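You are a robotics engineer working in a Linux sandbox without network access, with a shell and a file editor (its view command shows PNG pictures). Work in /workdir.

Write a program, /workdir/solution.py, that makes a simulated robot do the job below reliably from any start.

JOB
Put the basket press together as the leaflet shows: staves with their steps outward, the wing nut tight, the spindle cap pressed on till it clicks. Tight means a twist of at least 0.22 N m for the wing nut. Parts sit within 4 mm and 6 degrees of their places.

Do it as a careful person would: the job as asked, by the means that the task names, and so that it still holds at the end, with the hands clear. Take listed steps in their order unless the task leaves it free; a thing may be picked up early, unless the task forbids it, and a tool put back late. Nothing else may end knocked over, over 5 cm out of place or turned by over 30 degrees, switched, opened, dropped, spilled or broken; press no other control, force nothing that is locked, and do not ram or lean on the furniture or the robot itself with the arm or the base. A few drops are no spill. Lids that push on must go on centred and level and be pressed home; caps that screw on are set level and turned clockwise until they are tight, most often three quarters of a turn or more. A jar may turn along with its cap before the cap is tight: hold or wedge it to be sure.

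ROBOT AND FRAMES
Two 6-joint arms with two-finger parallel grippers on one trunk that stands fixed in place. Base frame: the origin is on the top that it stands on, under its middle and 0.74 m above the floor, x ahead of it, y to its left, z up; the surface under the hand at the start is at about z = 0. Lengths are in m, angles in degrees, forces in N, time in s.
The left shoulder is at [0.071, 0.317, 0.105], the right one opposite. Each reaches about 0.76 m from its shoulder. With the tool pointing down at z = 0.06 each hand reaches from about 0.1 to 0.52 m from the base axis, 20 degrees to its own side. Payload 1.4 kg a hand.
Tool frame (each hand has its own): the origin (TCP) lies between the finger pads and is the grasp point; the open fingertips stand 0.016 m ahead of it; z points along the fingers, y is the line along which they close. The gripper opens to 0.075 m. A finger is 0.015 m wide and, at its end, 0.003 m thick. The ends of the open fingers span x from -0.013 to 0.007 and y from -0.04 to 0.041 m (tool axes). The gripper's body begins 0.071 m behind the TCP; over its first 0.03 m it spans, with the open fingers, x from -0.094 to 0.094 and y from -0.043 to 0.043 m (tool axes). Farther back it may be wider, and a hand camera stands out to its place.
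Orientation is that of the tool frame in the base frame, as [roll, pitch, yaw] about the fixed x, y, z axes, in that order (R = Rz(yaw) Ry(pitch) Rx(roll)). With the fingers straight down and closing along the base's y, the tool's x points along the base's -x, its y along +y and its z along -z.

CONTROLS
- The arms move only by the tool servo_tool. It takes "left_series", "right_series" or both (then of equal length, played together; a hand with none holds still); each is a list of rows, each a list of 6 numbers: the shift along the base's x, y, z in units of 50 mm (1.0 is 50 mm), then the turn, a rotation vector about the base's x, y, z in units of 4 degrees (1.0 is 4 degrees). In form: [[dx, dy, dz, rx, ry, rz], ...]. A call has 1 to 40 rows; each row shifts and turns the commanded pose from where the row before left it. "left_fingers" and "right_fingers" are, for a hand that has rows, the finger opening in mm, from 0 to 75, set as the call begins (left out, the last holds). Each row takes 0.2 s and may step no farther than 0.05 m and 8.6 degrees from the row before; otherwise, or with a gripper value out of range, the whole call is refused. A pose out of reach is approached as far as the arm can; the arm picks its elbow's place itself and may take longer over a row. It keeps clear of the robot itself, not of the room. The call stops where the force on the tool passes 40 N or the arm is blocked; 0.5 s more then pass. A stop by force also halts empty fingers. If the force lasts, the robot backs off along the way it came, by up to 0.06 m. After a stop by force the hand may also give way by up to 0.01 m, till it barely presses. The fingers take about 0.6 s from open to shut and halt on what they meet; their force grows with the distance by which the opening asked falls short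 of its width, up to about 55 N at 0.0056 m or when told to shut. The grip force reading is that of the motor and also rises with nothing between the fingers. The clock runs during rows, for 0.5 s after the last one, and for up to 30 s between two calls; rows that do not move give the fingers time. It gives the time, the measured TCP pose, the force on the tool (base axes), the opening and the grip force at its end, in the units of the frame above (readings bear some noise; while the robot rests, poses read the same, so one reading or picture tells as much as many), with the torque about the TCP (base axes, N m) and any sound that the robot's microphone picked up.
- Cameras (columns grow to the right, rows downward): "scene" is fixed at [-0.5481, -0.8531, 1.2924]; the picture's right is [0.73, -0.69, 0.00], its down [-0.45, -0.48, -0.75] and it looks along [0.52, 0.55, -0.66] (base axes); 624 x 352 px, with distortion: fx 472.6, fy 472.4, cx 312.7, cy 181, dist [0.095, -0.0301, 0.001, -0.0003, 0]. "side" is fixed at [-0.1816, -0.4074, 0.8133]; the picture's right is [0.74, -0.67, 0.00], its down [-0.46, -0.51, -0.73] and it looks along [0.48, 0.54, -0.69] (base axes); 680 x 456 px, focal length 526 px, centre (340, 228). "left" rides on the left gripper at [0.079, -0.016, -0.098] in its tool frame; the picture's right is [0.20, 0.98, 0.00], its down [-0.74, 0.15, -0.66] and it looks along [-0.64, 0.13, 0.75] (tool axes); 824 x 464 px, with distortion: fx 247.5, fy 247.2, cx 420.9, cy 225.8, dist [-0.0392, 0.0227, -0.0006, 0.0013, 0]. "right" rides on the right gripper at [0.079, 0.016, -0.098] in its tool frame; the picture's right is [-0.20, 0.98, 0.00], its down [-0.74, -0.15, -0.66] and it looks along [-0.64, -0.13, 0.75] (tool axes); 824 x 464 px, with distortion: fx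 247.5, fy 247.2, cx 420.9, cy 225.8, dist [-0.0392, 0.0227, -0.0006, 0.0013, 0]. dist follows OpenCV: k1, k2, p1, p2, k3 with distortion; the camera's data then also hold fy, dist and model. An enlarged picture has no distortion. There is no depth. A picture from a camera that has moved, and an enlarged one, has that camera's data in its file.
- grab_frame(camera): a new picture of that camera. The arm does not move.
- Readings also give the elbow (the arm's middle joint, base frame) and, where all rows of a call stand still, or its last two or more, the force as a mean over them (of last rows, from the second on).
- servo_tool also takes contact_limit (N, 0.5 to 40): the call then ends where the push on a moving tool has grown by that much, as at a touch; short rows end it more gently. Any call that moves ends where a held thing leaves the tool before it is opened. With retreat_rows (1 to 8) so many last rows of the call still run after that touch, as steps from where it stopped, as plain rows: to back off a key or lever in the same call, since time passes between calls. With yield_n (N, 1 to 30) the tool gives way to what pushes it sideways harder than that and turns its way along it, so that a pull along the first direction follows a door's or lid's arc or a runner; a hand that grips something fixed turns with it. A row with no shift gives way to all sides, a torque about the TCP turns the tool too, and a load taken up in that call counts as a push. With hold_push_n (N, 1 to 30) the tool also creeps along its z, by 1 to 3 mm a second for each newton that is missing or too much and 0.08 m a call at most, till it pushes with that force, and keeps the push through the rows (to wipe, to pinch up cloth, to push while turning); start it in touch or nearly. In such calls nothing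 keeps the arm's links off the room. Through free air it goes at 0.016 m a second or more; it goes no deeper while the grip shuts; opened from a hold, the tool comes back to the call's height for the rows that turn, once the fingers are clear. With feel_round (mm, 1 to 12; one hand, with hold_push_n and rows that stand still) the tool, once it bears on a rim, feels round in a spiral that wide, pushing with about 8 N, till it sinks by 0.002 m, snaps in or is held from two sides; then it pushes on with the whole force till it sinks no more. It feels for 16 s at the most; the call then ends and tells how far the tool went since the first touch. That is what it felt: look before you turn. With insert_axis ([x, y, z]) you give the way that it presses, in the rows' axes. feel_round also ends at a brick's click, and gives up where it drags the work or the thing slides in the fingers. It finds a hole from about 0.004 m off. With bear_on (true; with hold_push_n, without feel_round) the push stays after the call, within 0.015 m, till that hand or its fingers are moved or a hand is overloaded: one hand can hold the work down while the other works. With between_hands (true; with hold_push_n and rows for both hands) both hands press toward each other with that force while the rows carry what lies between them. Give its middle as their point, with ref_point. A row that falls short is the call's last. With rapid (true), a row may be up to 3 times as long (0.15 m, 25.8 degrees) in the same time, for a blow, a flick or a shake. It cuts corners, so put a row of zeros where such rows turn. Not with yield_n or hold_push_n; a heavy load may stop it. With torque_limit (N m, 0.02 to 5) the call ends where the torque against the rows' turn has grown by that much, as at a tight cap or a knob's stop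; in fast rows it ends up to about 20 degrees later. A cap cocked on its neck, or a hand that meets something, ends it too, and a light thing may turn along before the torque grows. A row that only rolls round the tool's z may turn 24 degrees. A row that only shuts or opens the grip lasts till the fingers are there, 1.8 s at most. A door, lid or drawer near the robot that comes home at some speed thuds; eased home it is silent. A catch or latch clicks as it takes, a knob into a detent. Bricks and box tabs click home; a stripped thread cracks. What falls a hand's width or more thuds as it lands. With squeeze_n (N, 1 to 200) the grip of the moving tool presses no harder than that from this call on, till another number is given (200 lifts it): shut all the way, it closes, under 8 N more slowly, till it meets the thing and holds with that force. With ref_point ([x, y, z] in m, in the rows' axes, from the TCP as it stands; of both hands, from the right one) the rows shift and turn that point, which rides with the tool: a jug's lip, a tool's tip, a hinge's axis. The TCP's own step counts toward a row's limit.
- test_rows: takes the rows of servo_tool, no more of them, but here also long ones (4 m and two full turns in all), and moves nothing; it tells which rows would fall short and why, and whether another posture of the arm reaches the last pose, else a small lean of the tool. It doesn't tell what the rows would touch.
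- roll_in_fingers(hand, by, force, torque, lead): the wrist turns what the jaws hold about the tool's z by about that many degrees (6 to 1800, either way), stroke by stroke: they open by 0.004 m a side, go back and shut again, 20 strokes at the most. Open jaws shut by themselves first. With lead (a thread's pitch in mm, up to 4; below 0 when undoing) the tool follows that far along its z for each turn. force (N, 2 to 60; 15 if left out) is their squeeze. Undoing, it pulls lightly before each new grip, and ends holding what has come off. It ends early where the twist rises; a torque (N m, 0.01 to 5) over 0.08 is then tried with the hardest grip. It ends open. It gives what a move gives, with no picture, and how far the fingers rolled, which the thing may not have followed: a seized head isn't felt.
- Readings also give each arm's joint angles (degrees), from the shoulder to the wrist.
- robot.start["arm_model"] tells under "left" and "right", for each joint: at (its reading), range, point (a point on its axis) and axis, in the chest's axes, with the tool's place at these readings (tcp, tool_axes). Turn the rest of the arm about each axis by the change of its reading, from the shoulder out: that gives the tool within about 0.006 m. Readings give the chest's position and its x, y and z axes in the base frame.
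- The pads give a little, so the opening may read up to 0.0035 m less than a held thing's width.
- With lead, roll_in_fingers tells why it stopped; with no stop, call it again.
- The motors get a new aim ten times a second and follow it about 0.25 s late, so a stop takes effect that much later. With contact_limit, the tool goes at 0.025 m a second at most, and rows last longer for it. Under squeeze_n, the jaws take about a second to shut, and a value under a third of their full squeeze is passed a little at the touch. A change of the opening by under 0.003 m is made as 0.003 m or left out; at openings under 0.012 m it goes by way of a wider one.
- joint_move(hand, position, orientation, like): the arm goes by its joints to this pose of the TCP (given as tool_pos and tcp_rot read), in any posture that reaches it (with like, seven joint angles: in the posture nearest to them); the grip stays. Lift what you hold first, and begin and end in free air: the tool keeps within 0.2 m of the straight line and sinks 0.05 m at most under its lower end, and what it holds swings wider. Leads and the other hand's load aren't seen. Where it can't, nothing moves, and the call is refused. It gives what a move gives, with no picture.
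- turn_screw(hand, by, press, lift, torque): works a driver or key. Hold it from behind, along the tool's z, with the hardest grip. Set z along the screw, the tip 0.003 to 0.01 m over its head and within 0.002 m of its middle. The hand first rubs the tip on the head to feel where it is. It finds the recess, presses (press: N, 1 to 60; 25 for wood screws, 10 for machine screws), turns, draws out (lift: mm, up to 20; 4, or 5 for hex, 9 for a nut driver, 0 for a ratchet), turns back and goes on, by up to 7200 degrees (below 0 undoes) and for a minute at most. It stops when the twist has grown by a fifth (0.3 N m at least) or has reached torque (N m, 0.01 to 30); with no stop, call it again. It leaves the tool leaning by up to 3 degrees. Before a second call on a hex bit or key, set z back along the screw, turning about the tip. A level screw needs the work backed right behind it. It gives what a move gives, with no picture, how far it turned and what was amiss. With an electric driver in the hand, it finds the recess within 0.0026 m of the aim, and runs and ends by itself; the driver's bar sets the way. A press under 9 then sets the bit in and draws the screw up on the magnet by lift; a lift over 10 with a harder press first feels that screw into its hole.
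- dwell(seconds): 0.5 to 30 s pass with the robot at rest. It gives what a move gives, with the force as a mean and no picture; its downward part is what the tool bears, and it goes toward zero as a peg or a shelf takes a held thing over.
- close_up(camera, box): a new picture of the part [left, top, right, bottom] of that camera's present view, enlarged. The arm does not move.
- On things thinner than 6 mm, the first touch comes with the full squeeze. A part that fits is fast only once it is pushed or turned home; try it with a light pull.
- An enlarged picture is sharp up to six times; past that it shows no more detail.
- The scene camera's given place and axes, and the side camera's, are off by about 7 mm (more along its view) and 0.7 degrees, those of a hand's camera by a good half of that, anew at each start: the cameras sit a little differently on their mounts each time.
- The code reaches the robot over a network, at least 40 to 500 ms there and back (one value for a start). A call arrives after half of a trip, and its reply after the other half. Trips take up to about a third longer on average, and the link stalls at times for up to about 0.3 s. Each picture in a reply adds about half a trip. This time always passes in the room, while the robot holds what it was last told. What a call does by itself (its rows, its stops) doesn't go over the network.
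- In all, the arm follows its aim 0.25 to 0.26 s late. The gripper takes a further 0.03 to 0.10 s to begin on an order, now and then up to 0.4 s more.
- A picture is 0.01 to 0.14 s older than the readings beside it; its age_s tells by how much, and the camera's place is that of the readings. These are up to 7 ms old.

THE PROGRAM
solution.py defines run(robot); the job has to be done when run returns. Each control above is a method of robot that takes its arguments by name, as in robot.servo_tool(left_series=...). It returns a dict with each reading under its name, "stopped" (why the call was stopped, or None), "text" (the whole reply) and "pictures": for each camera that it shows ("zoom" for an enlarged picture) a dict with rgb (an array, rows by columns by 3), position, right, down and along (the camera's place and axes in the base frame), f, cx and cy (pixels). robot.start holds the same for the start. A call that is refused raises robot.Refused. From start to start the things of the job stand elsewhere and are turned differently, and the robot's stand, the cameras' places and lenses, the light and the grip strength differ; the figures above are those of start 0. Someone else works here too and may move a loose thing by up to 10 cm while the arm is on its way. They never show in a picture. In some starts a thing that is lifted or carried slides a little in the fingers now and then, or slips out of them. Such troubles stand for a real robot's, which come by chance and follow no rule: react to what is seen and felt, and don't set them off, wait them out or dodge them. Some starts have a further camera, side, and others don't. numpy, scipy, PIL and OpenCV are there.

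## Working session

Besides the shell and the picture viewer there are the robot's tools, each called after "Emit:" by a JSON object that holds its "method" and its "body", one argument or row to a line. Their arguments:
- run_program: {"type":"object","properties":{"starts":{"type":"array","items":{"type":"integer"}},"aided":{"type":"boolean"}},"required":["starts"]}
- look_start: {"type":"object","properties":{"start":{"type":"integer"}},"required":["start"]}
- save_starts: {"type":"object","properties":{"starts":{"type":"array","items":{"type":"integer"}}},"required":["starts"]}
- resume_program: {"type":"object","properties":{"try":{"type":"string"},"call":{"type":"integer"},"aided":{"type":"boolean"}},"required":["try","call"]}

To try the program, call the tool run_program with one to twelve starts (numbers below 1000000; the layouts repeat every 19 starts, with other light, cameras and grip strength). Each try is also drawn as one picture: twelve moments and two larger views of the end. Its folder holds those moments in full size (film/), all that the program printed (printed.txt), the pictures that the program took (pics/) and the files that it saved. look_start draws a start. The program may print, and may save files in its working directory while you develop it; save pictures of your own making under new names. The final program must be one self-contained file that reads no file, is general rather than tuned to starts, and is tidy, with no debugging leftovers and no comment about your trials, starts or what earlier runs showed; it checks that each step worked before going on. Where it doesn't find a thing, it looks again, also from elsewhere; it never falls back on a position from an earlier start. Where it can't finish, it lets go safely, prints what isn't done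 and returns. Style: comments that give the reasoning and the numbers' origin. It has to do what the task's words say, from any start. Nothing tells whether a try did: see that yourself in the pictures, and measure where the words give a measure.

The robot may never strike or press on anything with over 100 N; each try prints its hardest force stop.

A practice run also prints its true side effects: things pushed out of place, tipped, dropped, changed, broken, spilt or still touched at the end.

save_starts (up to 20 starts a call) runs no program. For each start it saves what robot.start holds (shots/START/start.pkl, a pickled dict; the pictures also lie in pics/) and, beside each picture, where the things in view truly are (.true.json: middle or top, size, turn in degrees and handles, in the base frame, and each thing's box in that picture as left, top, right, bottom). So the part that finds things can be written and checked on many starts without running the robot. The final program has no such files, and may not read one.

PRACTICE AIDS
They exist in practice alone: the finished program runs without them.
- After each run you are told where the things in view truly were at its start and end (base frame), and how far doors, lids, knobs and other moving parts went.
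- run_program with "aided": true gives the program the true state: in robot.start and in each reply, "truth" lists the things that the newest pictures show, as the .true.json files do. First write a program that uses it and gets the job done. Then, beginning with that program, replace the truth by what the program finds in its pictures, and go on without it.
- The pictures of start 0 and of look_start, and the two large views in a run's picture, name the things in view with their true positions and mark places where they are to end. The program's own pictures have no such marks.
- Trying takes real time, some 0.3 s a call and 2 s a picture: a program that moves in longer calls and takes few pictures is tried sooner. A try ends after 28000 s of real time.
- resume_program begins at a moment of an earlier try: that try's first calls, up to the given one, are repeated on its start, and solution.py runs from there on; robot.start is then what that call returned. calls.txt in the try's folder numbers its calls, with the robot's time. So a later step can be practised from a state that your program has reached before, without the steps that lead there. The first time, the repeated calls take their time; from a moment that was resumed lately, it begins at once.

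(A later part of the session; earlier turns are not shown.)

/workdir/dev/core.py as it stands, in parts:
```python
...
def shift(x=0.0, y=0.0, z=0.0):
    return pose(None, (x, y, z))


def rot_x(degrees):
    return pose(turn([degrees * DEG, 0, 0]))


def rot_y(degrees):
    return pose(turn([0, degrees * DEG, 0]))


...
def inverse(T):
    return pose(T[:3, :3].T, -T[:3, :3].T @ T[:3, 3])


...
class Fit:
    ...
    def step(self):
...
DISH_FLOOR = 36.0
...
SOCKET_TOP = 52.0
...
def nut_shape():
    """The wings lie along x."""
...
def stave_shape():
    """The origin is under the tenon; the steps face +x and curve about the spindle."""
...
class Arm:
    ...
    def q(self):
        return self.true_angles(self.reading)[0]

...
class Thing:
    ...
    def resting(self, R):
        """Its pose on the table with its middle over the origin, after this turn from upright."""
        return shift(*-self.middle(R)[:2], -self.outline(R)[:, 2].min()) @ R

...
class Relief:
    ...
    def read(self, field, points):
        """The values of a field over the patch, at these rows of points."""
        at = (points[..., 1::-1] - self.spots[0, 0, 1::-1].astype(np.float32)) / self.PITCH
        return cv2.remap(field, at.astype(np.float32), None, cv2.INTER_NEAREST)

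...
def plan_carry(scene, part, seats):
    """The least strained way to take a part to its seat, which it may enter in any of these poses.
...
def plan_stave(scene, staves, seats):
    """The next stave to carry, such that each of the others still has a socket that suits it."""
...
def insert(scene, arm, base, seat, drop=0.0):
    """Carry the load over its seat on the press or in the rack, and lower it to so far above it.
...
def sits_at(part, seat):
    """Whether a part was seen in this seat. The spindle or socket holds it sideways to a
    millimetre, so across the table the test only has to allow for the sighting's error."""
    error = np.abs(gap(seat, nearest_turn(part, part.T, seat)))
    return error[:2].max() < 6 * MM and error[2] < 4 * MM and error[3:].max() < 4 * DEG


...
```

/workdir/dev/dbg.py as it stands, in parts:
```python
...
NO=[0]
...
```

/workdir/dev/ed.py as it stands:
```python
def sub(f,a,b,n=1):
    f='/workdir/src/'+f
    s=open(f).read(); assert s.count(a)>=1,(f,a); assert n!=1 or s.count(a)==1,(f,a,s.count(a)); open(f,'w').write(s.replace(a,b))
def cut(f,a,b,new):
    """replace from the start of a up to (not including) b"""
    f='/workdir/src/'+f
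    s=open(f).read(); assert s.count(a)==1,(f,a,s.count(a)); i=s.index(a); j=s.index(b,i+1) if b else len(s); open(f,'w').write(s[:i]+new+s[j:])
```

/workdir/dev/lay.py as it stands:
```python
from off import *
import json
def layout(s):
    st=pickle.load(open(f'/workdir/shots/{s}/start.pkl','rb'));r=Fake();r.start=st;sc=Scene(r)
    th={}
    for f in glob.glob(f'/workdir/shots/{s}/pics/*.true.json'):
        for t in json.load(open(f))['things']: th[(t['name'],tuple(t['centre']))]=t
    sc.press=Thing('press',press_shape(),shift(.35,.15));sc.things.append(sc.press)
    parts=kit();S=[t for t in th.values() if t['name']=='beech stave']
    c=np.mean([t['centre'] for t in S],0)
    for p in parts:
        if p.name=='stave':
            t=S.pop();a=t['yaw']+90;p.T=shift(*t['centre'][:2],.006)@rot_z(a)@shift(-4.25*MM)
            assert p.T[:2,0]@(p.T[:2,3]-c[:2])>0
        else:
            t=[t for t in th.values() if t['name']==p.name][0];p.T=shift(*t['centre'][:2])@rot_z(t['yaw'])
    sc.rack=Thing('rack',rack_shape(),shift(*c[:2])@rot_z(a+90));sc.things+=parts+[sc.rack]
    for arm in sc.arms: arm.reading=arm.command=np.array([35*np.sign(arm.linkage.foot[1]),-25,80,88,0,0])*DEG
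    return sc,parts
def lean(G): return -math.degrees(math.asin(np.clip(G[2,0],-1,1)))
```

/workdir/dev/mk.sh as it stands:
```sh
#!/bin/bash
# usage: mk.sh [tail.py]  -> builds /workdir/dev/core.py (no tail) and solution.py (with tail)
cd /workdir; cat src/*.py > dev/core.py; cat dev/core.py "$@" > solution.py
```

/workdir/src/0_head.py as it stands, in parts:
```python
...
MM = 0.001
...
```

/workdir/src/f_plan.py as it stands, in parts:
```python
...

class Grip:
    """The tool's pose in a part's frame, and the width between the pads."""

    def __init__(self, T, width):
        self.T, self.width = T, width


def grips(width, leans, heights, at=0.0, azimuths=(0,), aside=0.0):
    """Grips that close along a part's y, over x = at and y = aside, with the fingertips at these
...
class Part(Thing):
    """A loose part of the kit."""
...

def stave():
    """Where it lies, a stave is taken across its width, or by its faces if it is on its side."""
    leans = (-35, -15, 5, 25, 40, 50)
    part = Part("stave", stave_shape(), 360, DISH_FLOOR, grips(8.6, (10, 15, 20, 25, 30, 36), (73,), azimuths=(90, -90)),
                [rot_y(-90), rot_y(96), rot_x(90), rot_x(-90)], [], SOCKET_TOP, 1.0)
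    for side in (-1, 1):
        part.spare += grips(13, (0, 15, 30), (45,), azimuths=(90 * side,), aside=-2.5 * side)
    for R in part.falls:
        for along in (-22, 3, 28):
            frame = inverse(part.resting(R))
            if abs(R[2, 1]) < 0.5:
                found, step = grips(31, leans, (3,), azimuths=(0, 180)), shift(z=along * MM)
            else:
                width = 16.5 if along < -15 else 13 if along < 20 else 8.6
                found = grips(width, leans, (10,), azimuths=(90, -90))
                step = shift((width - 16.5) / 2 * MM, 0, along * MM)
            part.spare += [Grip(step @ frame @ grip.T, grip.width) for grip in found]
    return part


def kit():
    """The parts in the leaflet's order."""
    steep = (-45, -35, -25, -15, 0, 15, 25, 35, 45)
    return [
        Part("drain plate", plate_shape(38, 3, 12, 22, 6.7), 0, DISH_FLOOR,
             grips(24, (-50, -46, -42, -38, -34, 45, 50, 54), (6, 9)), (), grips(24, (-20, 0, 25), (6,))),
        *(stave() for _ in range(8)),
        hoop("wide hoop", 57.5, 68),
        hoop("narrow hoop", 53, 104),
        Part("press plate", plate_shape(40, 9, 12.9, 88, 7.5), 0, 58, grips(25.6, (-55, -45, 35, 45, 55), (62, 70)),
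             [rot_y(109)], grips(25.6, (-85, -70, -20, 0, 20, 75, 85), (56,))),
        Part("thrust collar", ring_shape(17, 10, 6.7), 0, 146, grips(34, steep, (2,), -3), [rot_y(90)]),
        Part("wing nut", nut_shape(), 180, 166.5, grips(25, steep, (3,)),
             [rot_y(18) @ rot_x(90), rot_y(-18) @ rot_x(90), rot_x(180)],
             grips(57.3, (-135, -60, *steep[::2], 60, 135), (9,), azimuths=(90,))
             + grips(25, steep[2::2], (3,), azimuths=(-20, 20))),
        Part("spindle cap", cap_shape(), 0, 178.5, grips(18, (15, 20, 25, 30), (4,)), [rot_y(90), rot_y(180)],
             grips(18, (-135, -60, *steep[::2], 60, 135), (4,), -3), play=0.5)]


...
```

```bash
cd /workdir; tail -n 50 src/d_scene.py; cat dev/dbg.py dev/drop.py dev/p7.py dev/p5.py dev/ed.py; sed -n 1,62p dev/off.py
```

```text
    def travel(self, arm, goal, **options):
        stopped = arm.glide(self.route(arm, goal), **options)
        if stopped:
            raise Trouble(f"the {arm.hand} arm was stopped on its way: {stopped}")

    def park(self, arm, bearing=None):
        if np.abs(parked(arm, bearing) - arm.q).max() > 5 * DEG:
            self.travel(arm, parked(arm, bearing))

    def way_out(self, arm, T, straight=0.0, opening=None):
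        """Poses from T that go straight up so far, and then by the best slant into the open.

        On the slant the hand may tip about its load's foot, to keep within its range.
        """
        way = [shift(z=h) @ T for h in np.linspace(0, straight, 1 + math.ceil(straight / (4 * MM)))]
        slants = [UP] + [(math.cos(a), math.sin(a), z) for a in np.arange(12) * 30 * DEG for z in (0.2, 1.5)]
        reaches = np.arange(16) * 7 * MM
        rays = np.tile(way[-1], (len(slants), len(reaches), 1, 1))
        rays[..., :3, 3] += unit(slants)[:, None] * reaches[:, None]
        rays = arm.eased(rays.reshape(-1, 4, 4), arm.held[1][:3, 3] if arm.held else np.zeros(3))
        q = arm.solve(rays)
        clear, reached = np.full(len(q), -1.0), arm.room(q) > 0
        clear[reached] = self.clearance(arm, q[reached], opening)
        clear = clear.reshape(len(slants), -1)
        # The best slant ends in the open, is short, and nowhere comes closer than at its start.
        worth = np.minimum(clear, 0.024) + 4 * np.minimum.accumulate(clear, 1) - 0.05 * reaches
        worth[0] += 0.001
        best, count = np.unravel_index(worth.argmax(), worth.shape)
        return way + list(rays.reshape(*clear.shape, 4, 4)[best, 1:count + 1])

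    def viewpoints(self, arm, target, distances, heights=(35, 88), count=12000, most=250):
        """Free postures that show the target clear of the fingers, from these distances and
        heights (degrees over the table)."""
        draw = lambda *limits: self.random.uniform(*limits, count)
        rays = spins(2, draw(0, 2 * math.pi)) @ spins(1, (90 + draw(*heights)) * DEG)
        # The fingers fill the picture's middle, so the target goes 14 to 30 degrees above that.
        cameras = rays @ spins(2, draw(0, 2 * math.pi)) @ spins(1, draw(-25, 25) * DEG) \
            @ spins(0, draw(-30, -20) * DEG)
        cameras[:, :3, 3] = target - rays[:, :3, 2] * draw(*distances)[:, None]
        q = arm.solve(cameras @ inverse(arm.mount))
        q = q[(arm.room(q) > 3) & (np.abs(q[:, 4]) < 50 * DEG)][:most]
        return q[self.clearance(arm, q) > 0.022]

    def view(self, arm, picture, hand=None, fitted=(), hidden=()):
        """A hand's picture with the items to fit, and all else that may stand in front of them."""
        hand = hand or Link(arm.T)
        others = [Item(thing.shape, Link(thing.T), fitted=False, margin=1.5 * MM)
                  for thing in self.placed(*hidden)]
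        return View(picture, [hand, Link(arm.mount)], [*fitted, *arm.hand_items(hand), *others])


# ===== dev harness =====
import pickle, time, os
np.set_printoptions(precision=2, suppress=True, linewidth=170)
def show(d): return np.r_[d[:3]/MM, d[3:]/DEG]
class Log:
    def __init__(s, robot, n=0):
        s.r=robot; s.start=robot.start; s.Refused=robot.Refused; s.n=n; s.t=0
    def __getattr__(s, name):
        if name.startswith('__'): raise AttributeError(name)
        def f(**k):
            r=getattr(s.r,name)(**k); s.n+=1; s.t=r.get('time_s',s.t); s.last=r
            if r.get('stopped'): print(f'  [{s.n}] stopped:',r['stopped'])
            for line in r['text'].split('\n'):
                if not line.startswith(('left_','right_','time_s','chest','left joints','right joints','stops so far','stopped in')) and name not in('grab_frame','close_up','test_rows') and line.strip() and 'truth' not in line: print(f'  [{s.n}] text:',line[:300])
            return r
        return f
def draw(view, fit=None):
    im=view.picture['rgb'][:,:,::-1].copy()
    for t in view.traces():
        t.search(4); t.match(max(.8,.3*t.scale()))
        for u,s in zip(t.at,t.support): cv2.circle(im,tuple(int(x) for x in u*16),12,(0,255,0) if s>.2 else(255,0,255),-1,cv2.LINE_AA,4)
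    return im
NO=[0]
def snap(view,label):
    im=draw(view); cv2.putText(im,label,(5,18),0,.55,(0,255,255),2); NO[0]+=1
    cv2.imwrite(f'v{LOG.n:04d}_{NO[0]:03d}.jpg',im,[cv2.IMWRITE_JPEG_QUALITY,88])
_best=best_fit
def best_fit(views,link,starts,*a,**k):
    f=_best(views,link,starts,*a,**k)
    for v in views: snap(v,f'{LOG.n} score {f.score():.2f} seen {f.seen():.0f}')
    return f
def truth(robot):
    th={}
    for t in robot.start['truth']: th.setdefault(t['name'],[]).append(t)
    return th
def _enc(o):
    return o
def save(scene,name):
    for a in scene.arms: a.reply=None
    import copyreg,io
    class P(pickle.Pickler):
        def persistent_id(s,o):
            if o is scene.robot: return 'robot'
            if isinstance(o,type) and globals().get(o.__name__) is o: return 'cls:'+o.__name__
    P(open(f'state_{name}_{LOG.n}.pkl','wb')).dump(scene);print('saved',name,LOG.n)
def load(path,robot):
    class U(pickle.Unpickler):
        def persistent_load(s,k): return robot if k=='robot' else globals()[k[4:]]
    return U(open(path,'rb')).load()
def seed(scene,robot):
    th={}
    for t in robot.start['truth']: th[(t['name'],tuple(t['centre']))]=t
    W=scene.press.T@shift(-.35,-.15);print('gauge',W[:2,3]/MM,yaw_of(W))
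    parts=scene.parts=kit();S=[t for t in th.values() if t['name']=='beech stave'];c=np.mean([t['centre'] for t in S],0)
    for p in parts:
        if p.name=='stave':
            t=S.pop();a=t['yaw']+90;p.T=W@shift(*t['centre'][:2],.006)@rot_z(a)@shift(-4.25*MM)
        else:
            t=[t for t in th.values() if t['name']==p.name][0];p.T=W@shift(*t['centre'][:2])@rot_z(t['yaw'])
    scene.rack=Thing('rack',rack_shape(),W@shift(*c[:2])@rot_z(a+90));scene.things+=parts+[scene.rack]
    scene.things.remove(scene.beyond);scene.floor=0
    wall=Shape();wall.prism(*([(0,y,0),(96,y,265),(190,y,0)] for y in(-350,300)));scene.things.append(Thing('leaflet',wall,shift(.55,.15)))
def lean(G): return -math.degrees(math.asin(np.clip(G[2,0],-1,1)))
def tell(p): print(f'[{LOG.n} {LOG.t:.0f}s] plan',p.part.name,p.arm.hand,'lean',round(lean(p.grip.T)),'strain',round(p.strain,1),'drop',round(p.drop/MM),'yaws',round(yaw_of(p.source)),round(yaw_of(p.goal)),'' if p.final else f'STAGE {p.goal[:3,3]/MM} tilt {tilt_of(p.goal):.0f}',f'cpu {time.process_time():.0f}')
def _tinit(s,*a):
    Exception.__init__(s,*a);print(f'  [{LOG.n}] TROUBLE',*a)
Trouble.__init__=_tinit
def keep(arm,picture): pickle.dump((arm.hand,arm.reading,arm.opening,picture),open(f'wide_{LOG.n}.pkl','wb'))
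def refresh(scene):
    for t in scene.things:
        if not isinstance(t,Part): t.__init__(t.name,press_shape() if t.name=='press' else rack_shape() if t.name=='rack' else t.shape,t.T,t.period)
    for p,n in zip(scene.parts,kit()):
        T,last=p.T,getattr(p,'last',None);p.__dict__.update(n.__dict__);p.T=T;p.last=last
    scene.__dict__.setdefault('shunned',[]);scene.__dict__.setdefault('clicked',False)
    for a in scene.arms: a.heard='';a.linkage.limits[0,2]=20*DEG
def resume(robot,path):
    global LOG
    LOG=robot=Log(robot,int(path.split('_')[-1][:-4]));scene=load('/workdir/runs/'+path,robot);refresh(scene);return scene

import traceback,sys
NOTES=[]
def _tinit(s,*a):
    Exception.__init__(s,*a);print(f'  [{LOG.n}] TROUBLE',*a);NOTES.append(f'{LOG.n}:'+str(a[0])[4:48])
Trouble.__init__=_tinit
_seat_next=seat_next
def seat_next(scene,parts):
    save(scene,parts[0].name.replace(' ',''));return _seat_next(scene,parts)
_screw=screw_nut
def screw_nut(scene,nut):
    save(scene,'screw');return _screw(scene,nut)
_kit=find_kit
def find_kit(scene,parts):
    scene.parts=parts;save(scene,'cal');_kit(scene,parts)
def finish(): print(' '*2500,f'{LOG.t:.0f}s cpu {time.process_time():.0f}',NOTES[:8])
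def go_on(scene,first=0):
    for s in steps_of(scene.parts)[first:]: persist(scene,*s[1:])
    for a in scene.arms: free_hand(scene,a)
_run=run
def guarded(f):
    def run(robot):
        try: f(robot)
        except Exception as e: traceback.print_exc(file=sys.stdout);NOTES.append('EXC '+repr(e)[:80])
        finish()
    return run
@guarded
def run(robot):
    global LOG
    LOG=Log(robot);_run(LOG)

# ===== deliberate drops (practice only) =====
DROP={'next':None}
_glide=Arm.glide
def glide(self,corners,**o):
    if not(self.held and DROP['next'] is not None): return _glide(self,corners,**o)
    share,DROP['next']=DROP['next'],None
    def pace(steps):
        rows=np.arange(int(steps*1.5)+4);return np.minimum(np.minimum(rows,rows[::-1])+1,4)
    path=self.paced(corners,pace);k=max(1,int(share*len(path)));self.play(path[:k])
    held,self.held=self.held,None
    print(f'  [{LOG.n}] DROP',held[0].name,round(share,2),(self.T@held[1])[:3,3]/MM);NOTES.append(f'D{LOG.n}{held[0].name[:5]}')
    self.play(np.vstack([path[k:k+3],path[min(k+2,len(path)-1)]]),fingers=self.opening+.012);self.play(np.repeat(self.true_angles(self.command),6,axis=0))
    self.held=held;raise Trouble(f'the {held[0].name} slipped in the fingers')
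Arm.glide=glide
from p5 import *
# random drop poses: seed, kinds, starts
def carry(sc,group,seats):
    loose=[p for p in group if not any(sits_at(p,S) for S in seats)]
    if not loose: return True
    return plan_stave(sc,loose,[S for S in seats if not any(sits_at(p,S) for p in group)]) if len(group)>1 else plan_carry(sc,group[0],seats)
def drop(sc,p,rg):
    a,b=p.middle(),sc.press.T[:3,3];c=a+(b-a)*rg.uniform(0,1);p.T=None
    rel=Relief(sc,c,.15+2*p.radius);tb=Tumbler(p,rel,rg)
    P=c+rg.normal(0,.05,(60,3));poses=tb.fall(P)
    for U in poses:
        T=pose(Rotation.from_matrix(U[:3,:3]).as_matrix(),U[:3,3])@shift(*-p.centre)
        if U[2,3]>(.075 if p.name=='stave' else .06) or U[0,3]>.52 or 'leaflet' in [t.name for t in sc.placed() if t.shape.distance(apply(inverse(t.T),p.outline(T))).min()<.004]: continue
        if p.name!='stave' and 'hoop' not in p.name and tilt_of(T)>10 and rg.uniform()<.0: continue
        break
    over=about(p.centre,(math.pi,0,0))
    if T[2,2]<0 and p.shape.distance(apply(over,p.corners)).max()<MM: T=T@over
    if tilt_of(T)<7: T=about(p.middle(T),np.cross(T[:3,2],UP))@T
    T[2,3]-=min(p.outline(T)[:,2].min(),0)
    p.T=T
if __name__=='__main__':
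  seed=int(sys.argv[1]);kinds=sys.argv[2].split(',')
  for s in map(int,sys.argv[3:]):
    sc,parts,rg=setup(s,seed)
    for st in steps_of(parts):
        if st[1] is not seat_next: st[2].T=shift(z=-.0105)@st[2].T;continue
        g=st[2];seats=seats_for(sc,g[0]);t=time.time()
        if any(k in g[0].name for k in kinds):
            for k in range(int(rg.integers(0,8)) if len(g)>1 else 0):
                pl=carry(sc,g,seats);pl.part.T=pl.goal
            p=carry(sc,g,seats).part;drop(sc,p,rg);out=f'{s} {p.name} {np.round(p.middle()/MM)} tilt {tilt_of(p.T):.0f} x{p.T[2,0]:.1f} yaw {math.degrees(math.atan2(p.T[1,2],p.T[0,2])):.0f}: '
            for k in range(14):
                pl=carry(sc,g,seats)
                if pl is True: break
                if pl is None: out+='[NO]';break
                pl.part.T=pl.goal
                out+=f"{pl.arm.hand[0]}{pl.grip.width/MM:.0f}:{pl.strain:.1f}{'' if pl.final else '*%.0f'%tilt_of(pl.goal)}{'' if pl.grip in pl.part.grips else 's'} " if pl.part is p or not pl.final else '. '
            else: out+='[LOOP]'
            print(out,f'{time.time()-t:.0f}s',flush=True)
        for p,S in zip(g,seats): p.T=S
from lay import *
def setup(s,seed):
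    sc,parts=layout(s);rg=np.random.default_rng(seed*100+s)
    if seed:
        for a in sc.arms: a.errors[3:6]=rg.uniform(-5,5,3)*DEG;a.errors[6:10]=rg.uniform(0,3,4)*DEG
    sc.things.append(Thing('leaflet',leaflet_shape(),shift(.55,.15)));sc.parts=parts
    return sc,parts,rg
def do(sc,group):
    seats=seats_for(sc,group[0]);out=''
    for _ in range(len(group)+3):
        loose=[p for p in group if not any(sits_at(p,S) for S in seats)]
        if not loose: break
        try: pl=plan_stave(sc,loose,[S for S in seats if not any(sits_at(p,S) for p in group)]) if len(group)>1 else plan_carry(sc,group[0],seats)
        except Trouble as e:
            out+='[NO] ';p=[p for p in group if p.T is None][0];p.T=[S for S in seats if not any(q.T is not None and sits_at(q,S) for q in group)][0];continue
        pl.part.T=pl.goal
        if len(group)==1 or pl.strain>4 or not pl.final: out+=f"{pl.arm.hand[0]}{lean(pl.grip.T):.0f}:{pl.strain:.1f}{'' if pl.final else '*'}{'' if not pl.drop else '(d%d)'%(pl.drop/MM)} "
    return out+'| '
if __name__=='__main__':
  seed=int(sys.argv[1])
  for s in map(int,sys.argv[2:]):
    sc,parts,rg=setup(s,seed);t=time.time();out=''
    for st in steps_of(parts):
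        if st[1] is seat_next: out+=do(sc,st[2])
        else: st[2].T=shift(z=-.0105)@st[2].T
    print(s,out,f'{time.time()-t:.0f}s',flush=True)
def sub(f,a,b,n=1):
    f='/workdir/src/'+f
    s=open(f).read(); assert s.count(a)>=1,(f,a); assert n!=1 or s.count(a)==1,(f,a,s.count(a)); open(f,'w').write(s.replace(a,b))
def cut(f,a,b,new):
    """replace from the start of a up to (not including) b"""
    f='/workdir/src/'+f
    s=open(f).read(); assert s.count(a)==1,(f,a,s.count(a)); i=s.index(a); j=s.index(b,i+1) if b else len(s); open(f,'w').write(s[:i]+new+s[j:])
import sys,pickle,glob,os,time
sys.path.insert(0,'/workdir/dev')
import core
from core import *
np.set_printoptions(precision=2,suppress=True,linewidth=170)
def show(d): return np.r_[d[:3]/MM,d[3:]/DEG]
class Fake: pass
def load(path,robot=None):
    robot=robot or Fake()
    class U(pickle.Unpickler):
        def persistent_load(s,k): return robot if k=='robot' else getattr(core,k[4:])
    return U(open(path,'rb')).load()
def draw(view):
    im=view.picture['rgb'][:,:,::-1].copy()
    for t in view.traces():
        t.search(4); t.match(max(.8,.3*t.scale()))
        for u,s in zip(t.at,t.support): cv2.circle(im,tuple(int(x) for x in u*16),12,(0,255,0) if s>.2 else(255,0,255),-1,cv2.LINE_AA,4)
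    return im
def mont(ims,cols,sc=1,path='/workdir/pics/m.png'):
    ims=[cv2.resize(i,None,fx=sc,fy=sc,interpolation=cv2.INTER_AREA) for i in ims]
    H=max(i.shape[0] for i in ims);W=max(i.shape[1] for i in ims);rows=(len(ims)+cols-1)//cols
    M=np.zeros((H*rows,W*cols,3),np.uint8)
    for k,i in enumerate(ims):M[k//cols*H:k//cols*H+i.shape[0],k%cols*W:k%cols*W+i.shape[1]]=i
    cv2.imwrite(path,M)
from scipy.spatial import cKDTree
def dimfit(views,items,fn,P,free,widths=(1,.7,.5,.35,.25,.2,.2),sd=1.5):
    p0=dict(P)
    for w in widths:
        s=fn(**P)
        for it in items: it.shape=s
        f=Fit(views,(w,));n=6*len(f.slots);N=n+len(free);H=np.zeros((N,N));b=np.zeros(N)
        for link,k in f.slots.items(): H[6*k:6*k+6,6*k:6*k+6]=link.weight;b[6*k:6*k+6]=-link.weight@link.offset()
        pert={}
        for j,k in enumerate(free):
            H[n+j,n+j]=sd**-2;b[n+j]=-(P[k]-p0[k])/sd**2;Q=dict(P);Q[k]+=1e-4;pert[k]=fn(**Q)
        for t in f.traces:
            away,trust=t.match(t.sigma);ww=trust*np.minimum(t.length,5)/20/t.sigma**2
            J=np.zeros((len(away),N));J[:,:n]=t.rows(f.slots);T=chain_pose(t.item.chain);eye=apply(inverse(T),chain_pose(t.view.chain)[:3,3])
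            if t.item in items:
                base=t.item.shape.edges_from(eye)[0];idx=cKDTree(base).query(t.points)[1];g=t.gradient()@T[:3,:3]
                for j,k in enumerate(free):
                    q=pert[k].edges_from(eye)[0]
                    if len(q)==len(base): J[:,n+j]=(g*(q-base)[idx]).sum(1)/1e-4
            H+=J.T@(J*ww[:,None]);b+=J.T@(ww*away)
        C=np.linalg.inv(H);d=C@b
        for link,k in f.slots.items(): link.T=link.T@pose(turn(d[6*k+3:6*k+6]),d[6*k:6*k+3])
        for j,k in enumerate(free): P[k]+=d[n+j]
    s=fn(**P)
    for it in items: it.shape=s
    print(', '.join(f'{k}={P[k]:.2f}({math.sqrt(C[n+j,n+j]):.2f})' for j,k in enumerate(free)))
    return Fit(views,(.2,))
import json
def pic(path):
    p=json.load(open(path[:-4]+'.json'));p['rgb']=cv2.imread(path)[:,:,::-1].copy();return p
def at_picture(arm,p,opening=None):
    """put the arm where it stood for this picture (zoom pictures look along other axes)"""
    arm.picture=lambda *a,**k:p
def pics_of(run):
    """call number -> picture file"""
    ns=[int(l.split()[0]) for l in open(f'/workdir/runs/{run}/calls.txt') if 'close_up' in l or 'grab_frame' in l]
    fs=sorted((f for f in glob.glob(f'/workdir/runs/{run}/pics/*.png') if '/000_' not in f),key=lambda f:int(f.split('/')[-1].split('_')[0]))
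    return dict(zip(ns[len(ns)-len(fs):],fs))
```

```bash
cd /workdir; dev/mk.sh dev/dbg.py; python - <<'E'
s=open('dev/p5.py').read()
a=s.index("        try: pl=");b=s.index("        pl.part.T=pl.goal")
s=s[:a]+"""        pl=plan_stave(sc,loose,[S for S in seats if not any(sits_at(p,S) for p in group)]) if len(group)>1 else plan_carry(sc,group[0],seats)
        if pl is None:
            out+='[NO] ';p=loose[0];p.T=[S for S in seats if not any(q.T is not None and sits_at(q,S) for q in group)][0];continue
"""+s[b:]
s=s.replace("{'' if not pl.drop else","{'' if pl.grip in pl.part.grips else 's'}{'' if not pl.drop else")
open('dev/p5.py','w').write(s)
E
cd dev; export OMP_NUM_THREADS=1 OPENBLAS_NUM_THREADS=1; (timeout 560 python p5.py 1 0 1 2 3 4 5 6 7 8 > /tmp/a.txt 2>&1 &) ; timeout 560 python p5.py 1 9 10 11 12 14 15 16 17 18 > /tmp/b.txt 2>&1; sleep 5; cat /tmp/a.txt /tmp/b.txt
```

```text
0 l-38:3.6(d9) | | r40:1.0 | r40:1.0 | r55:0.6 | l35:1.0 | l45:0.9 | l30:1.0 |  4s
1 l-38:3.6(d9) | | r40:1.1 | r40:0.9 | r55:0.6 | r45:0.9 | l25:1.0 | l30:1.1 |  4s
2 l50:5.0(d38) | | r40:1.0 | r40:2.0 | r55:0.6 | r45:1.0 | l25:1.1 | l30:1.0 |  4s
3 l-38:3.6(d9) | l10:5.7 | r40:0.9 | r35:5.6*s r40:0.9 | r55:0.6 | l35:1.0 | l-25:6.4s | l30:1.4 |  6s
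4 l50:5.0(d38) | | r40:0.9 | r40:1.9 | r55:0.6 | l45:1.0 | l-35:1.3 | l30:1.0 |  4s
5 l-38:3.7(d9) | | r35:2.6 | r40:1.0 | r55:0.6 | l45:1.0 | l45:0.9 | l30:0.9 |  4s
6 l-34:3.7(d9) | | r45:1.2 | r40:1.4 | r55:0.6 | l45:1.0 | l25:1.0 | l30:1.0 |  4s
7 l-38:4.0(d9) | | r40:1.0 | r35:5.2 | r55:0.6 | r45:1.6 | l-35:4.4 | l30:1.0 |  4s
8 l50:5.0(d38) | | r40:1.0 | r40:1.0 | r55:0.6 | l35:1.0 | l-25:3.4 | l30:1.1 |  4s
9 l50:5.0(d38) | | r40:1.0 | r35:5.6*s r40:0.9 | r55:0.6 | r45:0.9 | l-35:1.8 | l30:1.0 |  6s
10 l-42:4.5(d9) | | r40:1.6 | r40:1.1 | r55:0.6 | l-35:1.3 | l25:1.1 | l30:1.0 |  4s
11 l-38:3.9(d9) | l15:5.9 l15:7.1 | r40:1.3 | r40:4.0 | r55:0.6 | l-35:1.4 | l-35:1.5 | l30:1.1 |  4s
12 l50:5.0(d38) | | r40:1.1 | r40:0.9 | r55:0.6 | r45:0.9 | l45:0.9 | l30:1.0 |  4s
14 l-34:3.5(d9) | | r40:1.1 | r40:1.1 | r55:0.6 | l35:1.0 | l-35:1.7 | l30:1.0 |  4s
15 l-34:3.5(d9) | | r40:1.0 | r40:1.1 | r55:0.6 | r45:0.9 | l45:0.8 | l30:1.1 |  4s
16 l-38:3.8(d9) | | r40:2.0 | r40:0.9 | r55:0.6 | l35:1.0 | l-25:7.9*s l45:0.8 | l30:1.0 |  6s
17 l50:5.0(d38) | | r35:7.0 | r40:1.0 | r55:0.6 | r45:1.0 | l35:0.9 | l30:1.0 |  4s
18 l50:5.0(d38) | | r40:1.0 | r40:0.9 | r55:0.6 | l35:1.0 | l45:0.8 | l30:1.2 |  4s
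```

```bash
cd /workdir/dev; export OMP_NUM_THREADS=1 OPENBLAS_NUM_THREADS=1; (timeout 570 python p7.py 1 drain,hoop,press,collar,nut,cap 0 1 2 3 4 5 6 > /tmp/a.txt 2>&1 &) ; timeout 570 python p7.py 1 drain,hoop,press,collar,nut,cap 9 10 11 12 14 15 16 > /tmp/b.txt 2>&1; sleep 5; cat /tmp/a.txt /tmp/b.txt
```

```text
0 drain plate [324.  -7.  11.] tilt 178 x-0.0 yaw 167: [NO] 6s
0 wide hoop [287.  66.  51.] tilt 51 x-0.4 yaw -152: r10:1.5  1s
0 narrow hoop [394.  10.  33.] tilt 19 x-0.3 yaw -98: r3:5.5*0s r10:0.9  3s
0 press plate [401.  29.  50.] tilt 75 x-0.9 yaw 112: l26:10.9s  6s
0 thrust collar [405. 279.  24.] tilt 0 x0.0 yaw 130: l34:3.7  1s
0 wing nut [352. 269.  15.] tilt 77 x-0.4 yaw -63: [NO] 4s
0 spindle cap [242. 303.   9.] tilt 90 x0.5 yaw 48: l18:5.3s  1s
1 drain plate [253. 109.  49.] tilt 47 x0.1 yaw -144: l24:3.6  3s
1 wide hoop [224. 162.  44.] tilt 34 x-0.5 yaw -160: l3:5.6*0s r10:1.0  2s
1 narrow hoop [215. 143.  34.] tilt 30 x0.2 yaw -156: r3:5.5*0s r10:1.0  3s
1 press plate [417. -90.  27.] tilt 109 x-0.7 yaw -104: r26:8.5*0 l26:0.6  7s
1 thrust collar [210. 172.   5.] tilt 0 x0.0 yaw 54: l34:1.0  1s
1 wing nut [241. 237.  13.] tilt 147 x0.0 yaw -64: [NO] 4s
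1 spindle cap [182. 231.   9.] tilt 90 x0.6 yaw 146: [NO] 6s
2 drain plate [392.  95.  48.] tilt 175 x0.0 yaw -137: [NO] 6s
2 wide hoop [216. -19.  24.] tilt 17 x0.2 yaw 24: r10:0.9  1s
2 narrow hoop [372.  57.  51.] tilt 58 x-0.4 yaw -62: r3:5.7*0s r10:1.0  3s
2 press plate [465.  23.  27.] tilt 109 x0.6 yaw -157: l26:6.6  2s
2 thrust collar [199. 272.   6.] tilt 0 x0.0 yaw 45: r34:1.0  1s
2 wing nut [309. 211.  54.] tilt 155 x-0.2 yaw -82: [NO] 4s
2 spindle cap [205. 416.  11.] tilt 0 x-0.0 yaw 85: l18:1.2  0s
3 drain plate [353. -54.  15.] tilt 155 x-0.4 yaw 146: [NO] 6s
3 wide hoop [218.  73.  34.] tilt 24 x-0.3 yaw -32: r3:5.5*0s r10:0.9  3s
3 narrow hoop [514. -41.  35.] tilt 32 x-0.2 yaw -153: r3:5.5*0s r10:1.0  4s
3 press plate [ 407. -193.   27.] tilt 109 x0.0 yaw 86: l26:6.4  1s
3 thrust collar [232. 261.   8.] tilt 9 x-0.1 yaw 84: r34:1.0  1s
3 wing nut [246. 129.  52.] tilt 93 x0.1 yaw -155: l57:5.0s  1s
3 spindle cap [289. 221.  57.] tilt 120 x0.3 yaw 111: l18:8.2s  5s
4 drain plate [247. -85.  11.] tilt 178 x-0.0 yaw 132: [NO] 6s
4 wide hoop [183.  91.   7.] tilt 0 x-0.0 yaw 32: r10:0.9  1s
4 narrow hoop [425.  91.  48.] tilt 52 x-0.5 yaw -35: r3:6.0*0s r10:1.0  3s
4 press plate [ 411. -167.   27.] tilt 110 x0.2 yaw 106: r26:7.9s  7s
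4 thrust collar [232. 328.   6.] tilt 0 x-0.0 yaw -95: l34:1.0  1s
4 wing nut [136. 362.  13.] tilt 90 x-0.3 yaw -17: [NO] 4s
4 spindle cap [319. 302.   9.] tilt 92 x-0.3 yaw -157: l18:5.3s  1s
5 drain plate [ 271. -159.   16.] tilt 8 x-0.1 yaw -84: l24:3.7  3s
5 wide hoop [216. -28.   9.] tilt 0 x-0.0 yaw -89: r10:1.0  1s
5 narrow hoop [415.  48.  38.] tilt 35 x-0.2 yaw -71: r10:1.8  1s
5 press plate [357. -90.  27.] tilt 110 x-0.3 yaw -7: r26:8.3s  6s
5 thrust collar [285. 376.  13.] tilt 33 x0.2 yaw 147: l34:1.0  1s
5 wing nut [254. 189.  55.] tilt 36 x0.0 yaw 163: r25:0.9  1s
5 spindle cap [405. 234.  11.] tilt 0 x-0.0 yaw -109: [NO] 3s
6 drain plate [230. -65.  17.] tilt 141 x0.6 yaw -173: [NO] 6s
6 wide hoop [188.   0.  23.] tilt 12 x0.2 yaw -92: r10:1.6  1s
6 narrow hoop [433. 118.  51.] tilt 57 x0.3 yaw -24: r10:0.9  1s
6 press plate [375. -82.  27.] tilt 109 x-0.2 yaw -160: l26:7.9s  6s
6 thrust collar [300. 221.  56.] tilt 25 x-0.1 yaw -64: l34:2.3  1s
6 wing nut [145. 304.  13.] tilt 179 x0.0 yaw -172: [NO] 4s
6 spindle cap [234. 328.   9.] tilt 90 x-1.0 yaw -151: l18:5.9s  1s
9 drain plate [319.   1.  15.] tilt 0 x-0.0 yaw -137: l24:3.7  3s
9 wide hoop [374.  23.  43.] tilt 32 x0.3 yaw -48: r10:1.6  1s
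9 narrow hoop [344.  -2.  10.] tilt 0 x0.0 yaw -84: r10:1.1  2s
9 press plate [ 436. -112.   28.] tilt 112 x0.8 yaw -115: r26:8.8s  5s
9 thrust collar [388.  78.  54.] tilt 10 x0.1 yaw 134: r34:7.6*0 l34:0.9  3s
9 wing nut [227. 223.  12.] tilt 91 x0.2 yaw 139: [NO] 4s
9 spindle cap [242. 339.  11.] tilt 171 x0.1 yaw -123: l18:14.0*90s r18:5.1s  5s
10 drain plate [316. -98.  22.] tilt 133 x-0.6 yaw 129: [NO] 6s
10 wide hoop [285.  52.  38.] tilt 32 x-0.3 yaw -138: r3:5.5*0s r10:0.9  3s
10 narrow hoop [422.  44.  37.] tilt 31 x0.4 yaw -63: r3:5.6*0s r10:1.0  3s
10 press plate [ 380. -207.   27.] tilt 110 x0.3 yaw 140: r26:7.7s  7s
10 thrust collar [140. 247.   6.] tilt 0 x0.0 yaw 90: l34:1.3  1s
10 wing nut [276. 332.  13.] tilt 0 x-0.0 yaw 145: l25:1.1  1s
10 spindle cap [373. 241.  58.] tilt 70 x0.7 yaw -104: [NO] 6s
11 drain plate [ 287. -123.   12.] tilt 173 x0.1 yaw -99: [NO] 6s
11 wide hoop [275.  16.  35.] tilt 24 x0.3 yaw -142: r3:5.5*0s r10:1.0  3s
11 narrow hoop [244.  86.  43.] tilt 44 x0.4 yaw -166: l3:5.5*0s r10:1.0  3s
11 press plate [353. -56.  27.] tilt 109 x-0.9 yaw -15: r26:8.2s  6s
11 thrust collar [ 81. 225.  11.] tilt 0 x-0.0 yaw -141: [NO] 2s
11 wing nut [172. 498.  12.] tilt 129 x-0.0 yaw -22: [NO] 4s
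11 spindle cap [290. 228.  53.] tilt 98 x0.1 yaw 44: l18:5.2s  1s
12 drain plate [259. 148.  58.] tilt 39 x-0.2 yaw 176: l24:4.0  3s
12 wide hoop [246.  76.  33.] tilt 27 x-0.2 yaw -130: r10:1.6  1s
12 narrow hoop [466.  30.  12.] tilt 0 x0.0 yaw -31: r10:0.8  1s
12 press plate [204. 126.  31.] tilt 116 x0.4 yaw -94: l26:8.4s  6s
12 thrust collar [ 67. 240.  21.] tilt 40 x-0.2 yaw 137: [NO] 4s
12 wing nut [188. 290.  12.] tilt 131 x-0.0 yaw 144: [NO] 4s
12 spindle cap [201. 279.   9.] tilt 91 x0.5 yaw -84: l18:6.7s  1s
14 drain plate [ 121. -123.   12.] tilt 0 x0.0 yaw 47: l24:3.4  3s
14 wide hoop [212.  48.  37.] tilt 31 x-0.2 yaw 33: l3:5.5*0s r10:1.0  3s
14 narrow hoop [458. -20.  11.] tilt 0 x0.0 yaw 174: r3:5.6*0s r10:1.0  2s
14 press plate [ 391. -206.   27.] tilt 109 x-0.5 yaw -98: r26:7.7s  7s
14 thrust collar [275. 290.  17.] tilt 90 x0.1 yaw 23: [NO] 5s
14 wing nut [219. 252.  13.] tilt 91 x-0.1 yaw -121: l57:5.1s  1s
14 spindle cap [307. 287.   9.] tilt 90 x-1.0 yaw -127: l18:5.8s  1s
15 drain plate [231.   2.  20.] tilt 141 x-0.3 yaw -170: [NO] 6s
15 wide hoop [255. 136.  57.] tilt 58 x-0.6 yaw -179: r10:0.8  1s
15 narrow hoop [416. -54.  14.] tilt 8 x-0.1 yaw 49: r10:0.8  1s
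15 press plate [355.  47.  44.] tilt 139 x0.1 yaw -176: [NO] 7s
15 thrust collar [247. 183.  17.] tilt 90 x-0.1 yaw -173: [NO] 4s
15 wing nut [314. 479.  17.] tilt 52 x-0.1 yaw -155: l25:2.6  1s
15 spindle cap [263. 225.   9.] tilt 91 x-0.7 yaw -147: l18:5.4s  1s
16 drain plate [ 221. -122.   11.] tilt 179 x-0.0 yaw -24: [NO] 6s
16 wide hoop [139.  -1.   7.] tilt 0 x-0.0 yaw -40: r10:1.0  1s
16 narrow hoop [483. 115.  46.] tilt 48 x0.1 yaw -43: r10:0.8  1s
16 press plate [ 441. -110.   27.] tilt 109 x0.0 yaw 160: l26:5.8  2s
16 thrust collar [245. 327.   6.] tilt 0 x0.0 yaw -118: l34:1.0  1s
16 wing nut [272. 190.  54.] tilt 179 x-0.0 yaw 130: [NO] 6s
16 spindle cap [159. 470.   9.] tilt 90 x-0.9 yaw -110: l18:6.5s  0s
```

```bash
cd /workdir; python - <<'E'
import sys;sys.path.insert(0,'dev')
from ed import *
cut('f_plan.py','def stave():','def kit():','''def lying_grips(part, R, width, height, azimuths, offset):
    """Grips on a part that lies on the table after the turn R, so far from its middle along its own axes (mm)."""
    frame = shift(*np.array(offset) * MM) @ inverse(part.resting(R))
    return [Grip(frame @ grip.T, grip.width)
            for grip in grips(width, (-35, -15, 5, 25, 40, 50), (height,), azimuths=azimuths)]


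def stave():
    """Standing, a stave is taken by its top step. Lying, it is taken across its width, or by
    its faces if it is on its side; its three steps are 16.5, 13 and 8.6 mm thick."""
    back, front, *sides = falls = [rot_y(-90), rot_y(96), rot_x(90), rot_x(-90)]
    top = grips(8.6, (10, 15, 20, 25, 30, 36), (73,), azimuths=(90, -90))
    low = [grip for side in (-1, 1) for grip in grips(13, (0, 15, 30), (45,), azimuths=(90 * side,), aside=-2.5 * side)]
    part = Part("stave", stave_shape(), 360, DISH_FLOOR, top, falls, low, SOCKET_TOP, 1.0)
    for along, thickness in ((-22, 16.5), (3, 13), (28, 8.6)):
        for R in (back, front):
            part.spare += lying_grips(part, R, 31, 3, (0, 180), (0, 0, along))
        for R in sides:
            part.spare += lying_grips(part, R, thickness, 10, (90, -90), ((thickness - 16.5) / 2, 0, along))
    return part


def wing_nut():
    """It is taken by its hub, or else by its wing tips. On its side it rolls till a wing is down."""
    sides = [rot_y(18) @ rot_x(90), rot_y(-18) @ rot_x(90)]
    tips = grips(57.3, (-135, -60, *STEEP[::2], 60, 135), (9,), azimuths=(90,))
    askew = grips(25, STEEP[2::2], (3,), azimuths=(-20, 20))
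    part = Part("wing nut", nut_shape(), 180, 166.5, grips(25, STEEP, (3,)), [*sides, rot_x(180)], tips + askew)
    for R in sides:
        part.spare += lying_grips(part, R, 57, 2, (90, -90), (0, 0, 5))
    return part


''')
sub('f_plan.py','''    steep = (-45, -35, -25, -15, 0, 15, 25, 35, 45)
''','')
cut('f_plan.py','        Part("wing nut", nut_shape(), 180, 166.5, grips(25, steep','        Part("spindle cap"','        wing_nut(),\n')
sub('f_plan.py','steep','STEEP',0)
sub('f_plan.py','''class Grip:''','''# The leans from the vertical, in degrees, at which a hand takes a small part off the table.
STEEP = (-45, -35, -25, -15, 0, 15, 25, 35, 45)


class Grip:''')
E
dev/mk.sh dev/dbg.py; cd dev; export OMP_NUM_THREADS=1 OPENBLAS_NUM_THREADS=1; (timeout 570 python p7.py 1 nut 0 1 2 3 4 5 6 7 8 > /tmp/a.txt 2>&1 &) ; timeout 570 python p7.py 1 nut 9 10 11 12 14 15 16 17 18 > /tmp/b.txt 2>&1; sleep 5; cat /tmp/a.txt /tmp/b.txt; grep -h -A0 "wing nut" ../runs/039*/printed.txt | grep -E "closer|rummage" | head
```

```text
0 wing nut [236. 246.  12.] tilt 132 x-0.0 yaw -134: [NO] 6s
1 wing nut [247. 163.  58.] tilt 37 x0.5 yaw 134: r25:1.4  2s
2 wing nut [461. 203.  12.] tilt 94 x0.2 yaw 43: [NO] 5s
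3 wing nut [309. 268.  13.] tilt 90 x-0.0 yaw 107: l57:4.9s  2s
4 wing nut [151. 400.  12.] tilt 92 x0.2 yaw -41: l57:5.1s  2s
5 wing nut [240. 258.  13.] tilt 89 x-0.3 yaw -151: l57:4.9s  2s
6 wing nut [252. 331.  14.] tilt 0 x0.0 yaw 117: l25:1.5  2s
7 wing nut [286. 207.  53.] tilt 169 x-0.1 yaw 127: [NO] 6s
8 wing nut [290.  74.  59.] tilt 55 x-0.3 yaw 58: l57:5.3s  2s
9 wing nut [305. 262.  13.] tilt 179 x-0.0 yaw -175: [NO] 6s
10 wing nut [248. 203.  13.] tilt 0 x-0.0 yaw 152: l25:1.6  2s
11 wing nut [274. 260.  16.] tilt 72 x0.4 yaw -137: l57:14.3*90s l57:4.7s  6s
12 wing nut [373. 246.  43.] tilt 106 x0.8 yaw -105: l57:14.0*90s l57:4.7s  6s
14 wing nut [119. 219.  15.] tilt 10 x-0.1 yaw 145: l25:1.6  1s
15 wing nut [305. 320.  12.] tilt 90 x-0.1 yaw -174: l57:5.6s  1s
16 wing nut [137. 347.  13.] tilt 148 x0.0 yaw 8: [NO] 5s
17 wing nut [249. 295.  13.] tilt 0 x0.0 yaw 171: l57:4.7s  2s
18 wing nut [276. 310.  12.] tilt 126 x-0.0 yaw -140: [NO] 6s
```

```bash
cd /workdir; python - <<'E'
import sys;sys.path.insert(0,'dev')
from ed import *
sub('f_plan.py','''    tips = grips(57.3, (-135, -60, *STEEP[::2], 60, 135), (9,), azimuths=(90,))
''','''    tips = grips(57.3, (*STEEP[::2], 60, 100, 135), (9,), azimuths=(90,)) + grips(57.3, (-60, -100, -135), (9,), azimuths=(90,))
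''')
sub('f_plan.py','''    tips = grips(57.3, (*STEEP[::2], 60, 100, 135), (9,), azimuths=(90,)) + grips(57.3, (-60, -100, -135), (9,), azimuths=(90,))
''','''    tips = grips(57.3, (-135, -100, -60, *STEEP[::2], 60, 100, 135), (9,), azimuths=(90,))
''')
sub('f_plan.py','[*sides, rot_x(180)]','[*sides, rot_x(90)]')
E
dev/mk.sh dev/dbg.py; cd dev; export OMP_NUM_THREADS=1 OPENBLAS_NUM_THREADS=1; (timeout 570 python p7.py 1 nut 0 2 7 9 > /tmp/a.txt 2>&1 &) ; timeout 570 python p7.py 1 nut 16 18 17 > /tmp/b.txt 2>&1; sleep 9; cat /tmp/a.txt /tmp/b.txt
```

```text
0 wing nut [236. 246.  12.] tilt 132 x-0.0 yaw -134: l57:13.9*90s l57:4.7s  7s
2 wing nut [461. 203.  12.] tilt 94 x0.2 yaw 43: l57:16.9*90s r57:4.7s  7s
7 wing nut [286. 207.  53.] tilt 169 x-0.1 yaw 127: [NO] 6s
16 wing nut [137. 347.  13.] tilt 148 x0.0 yaw 8: [NO] 6s
18 wing nut [276. 310.  12.] tilt 126 x-0.0 yaw -140: l57:13.8*90s l57:4.8s  7s
17 wing nut [249. 295.  13.] tilt 0 x0.0 yaw 171: l57:4.7s  2s
```

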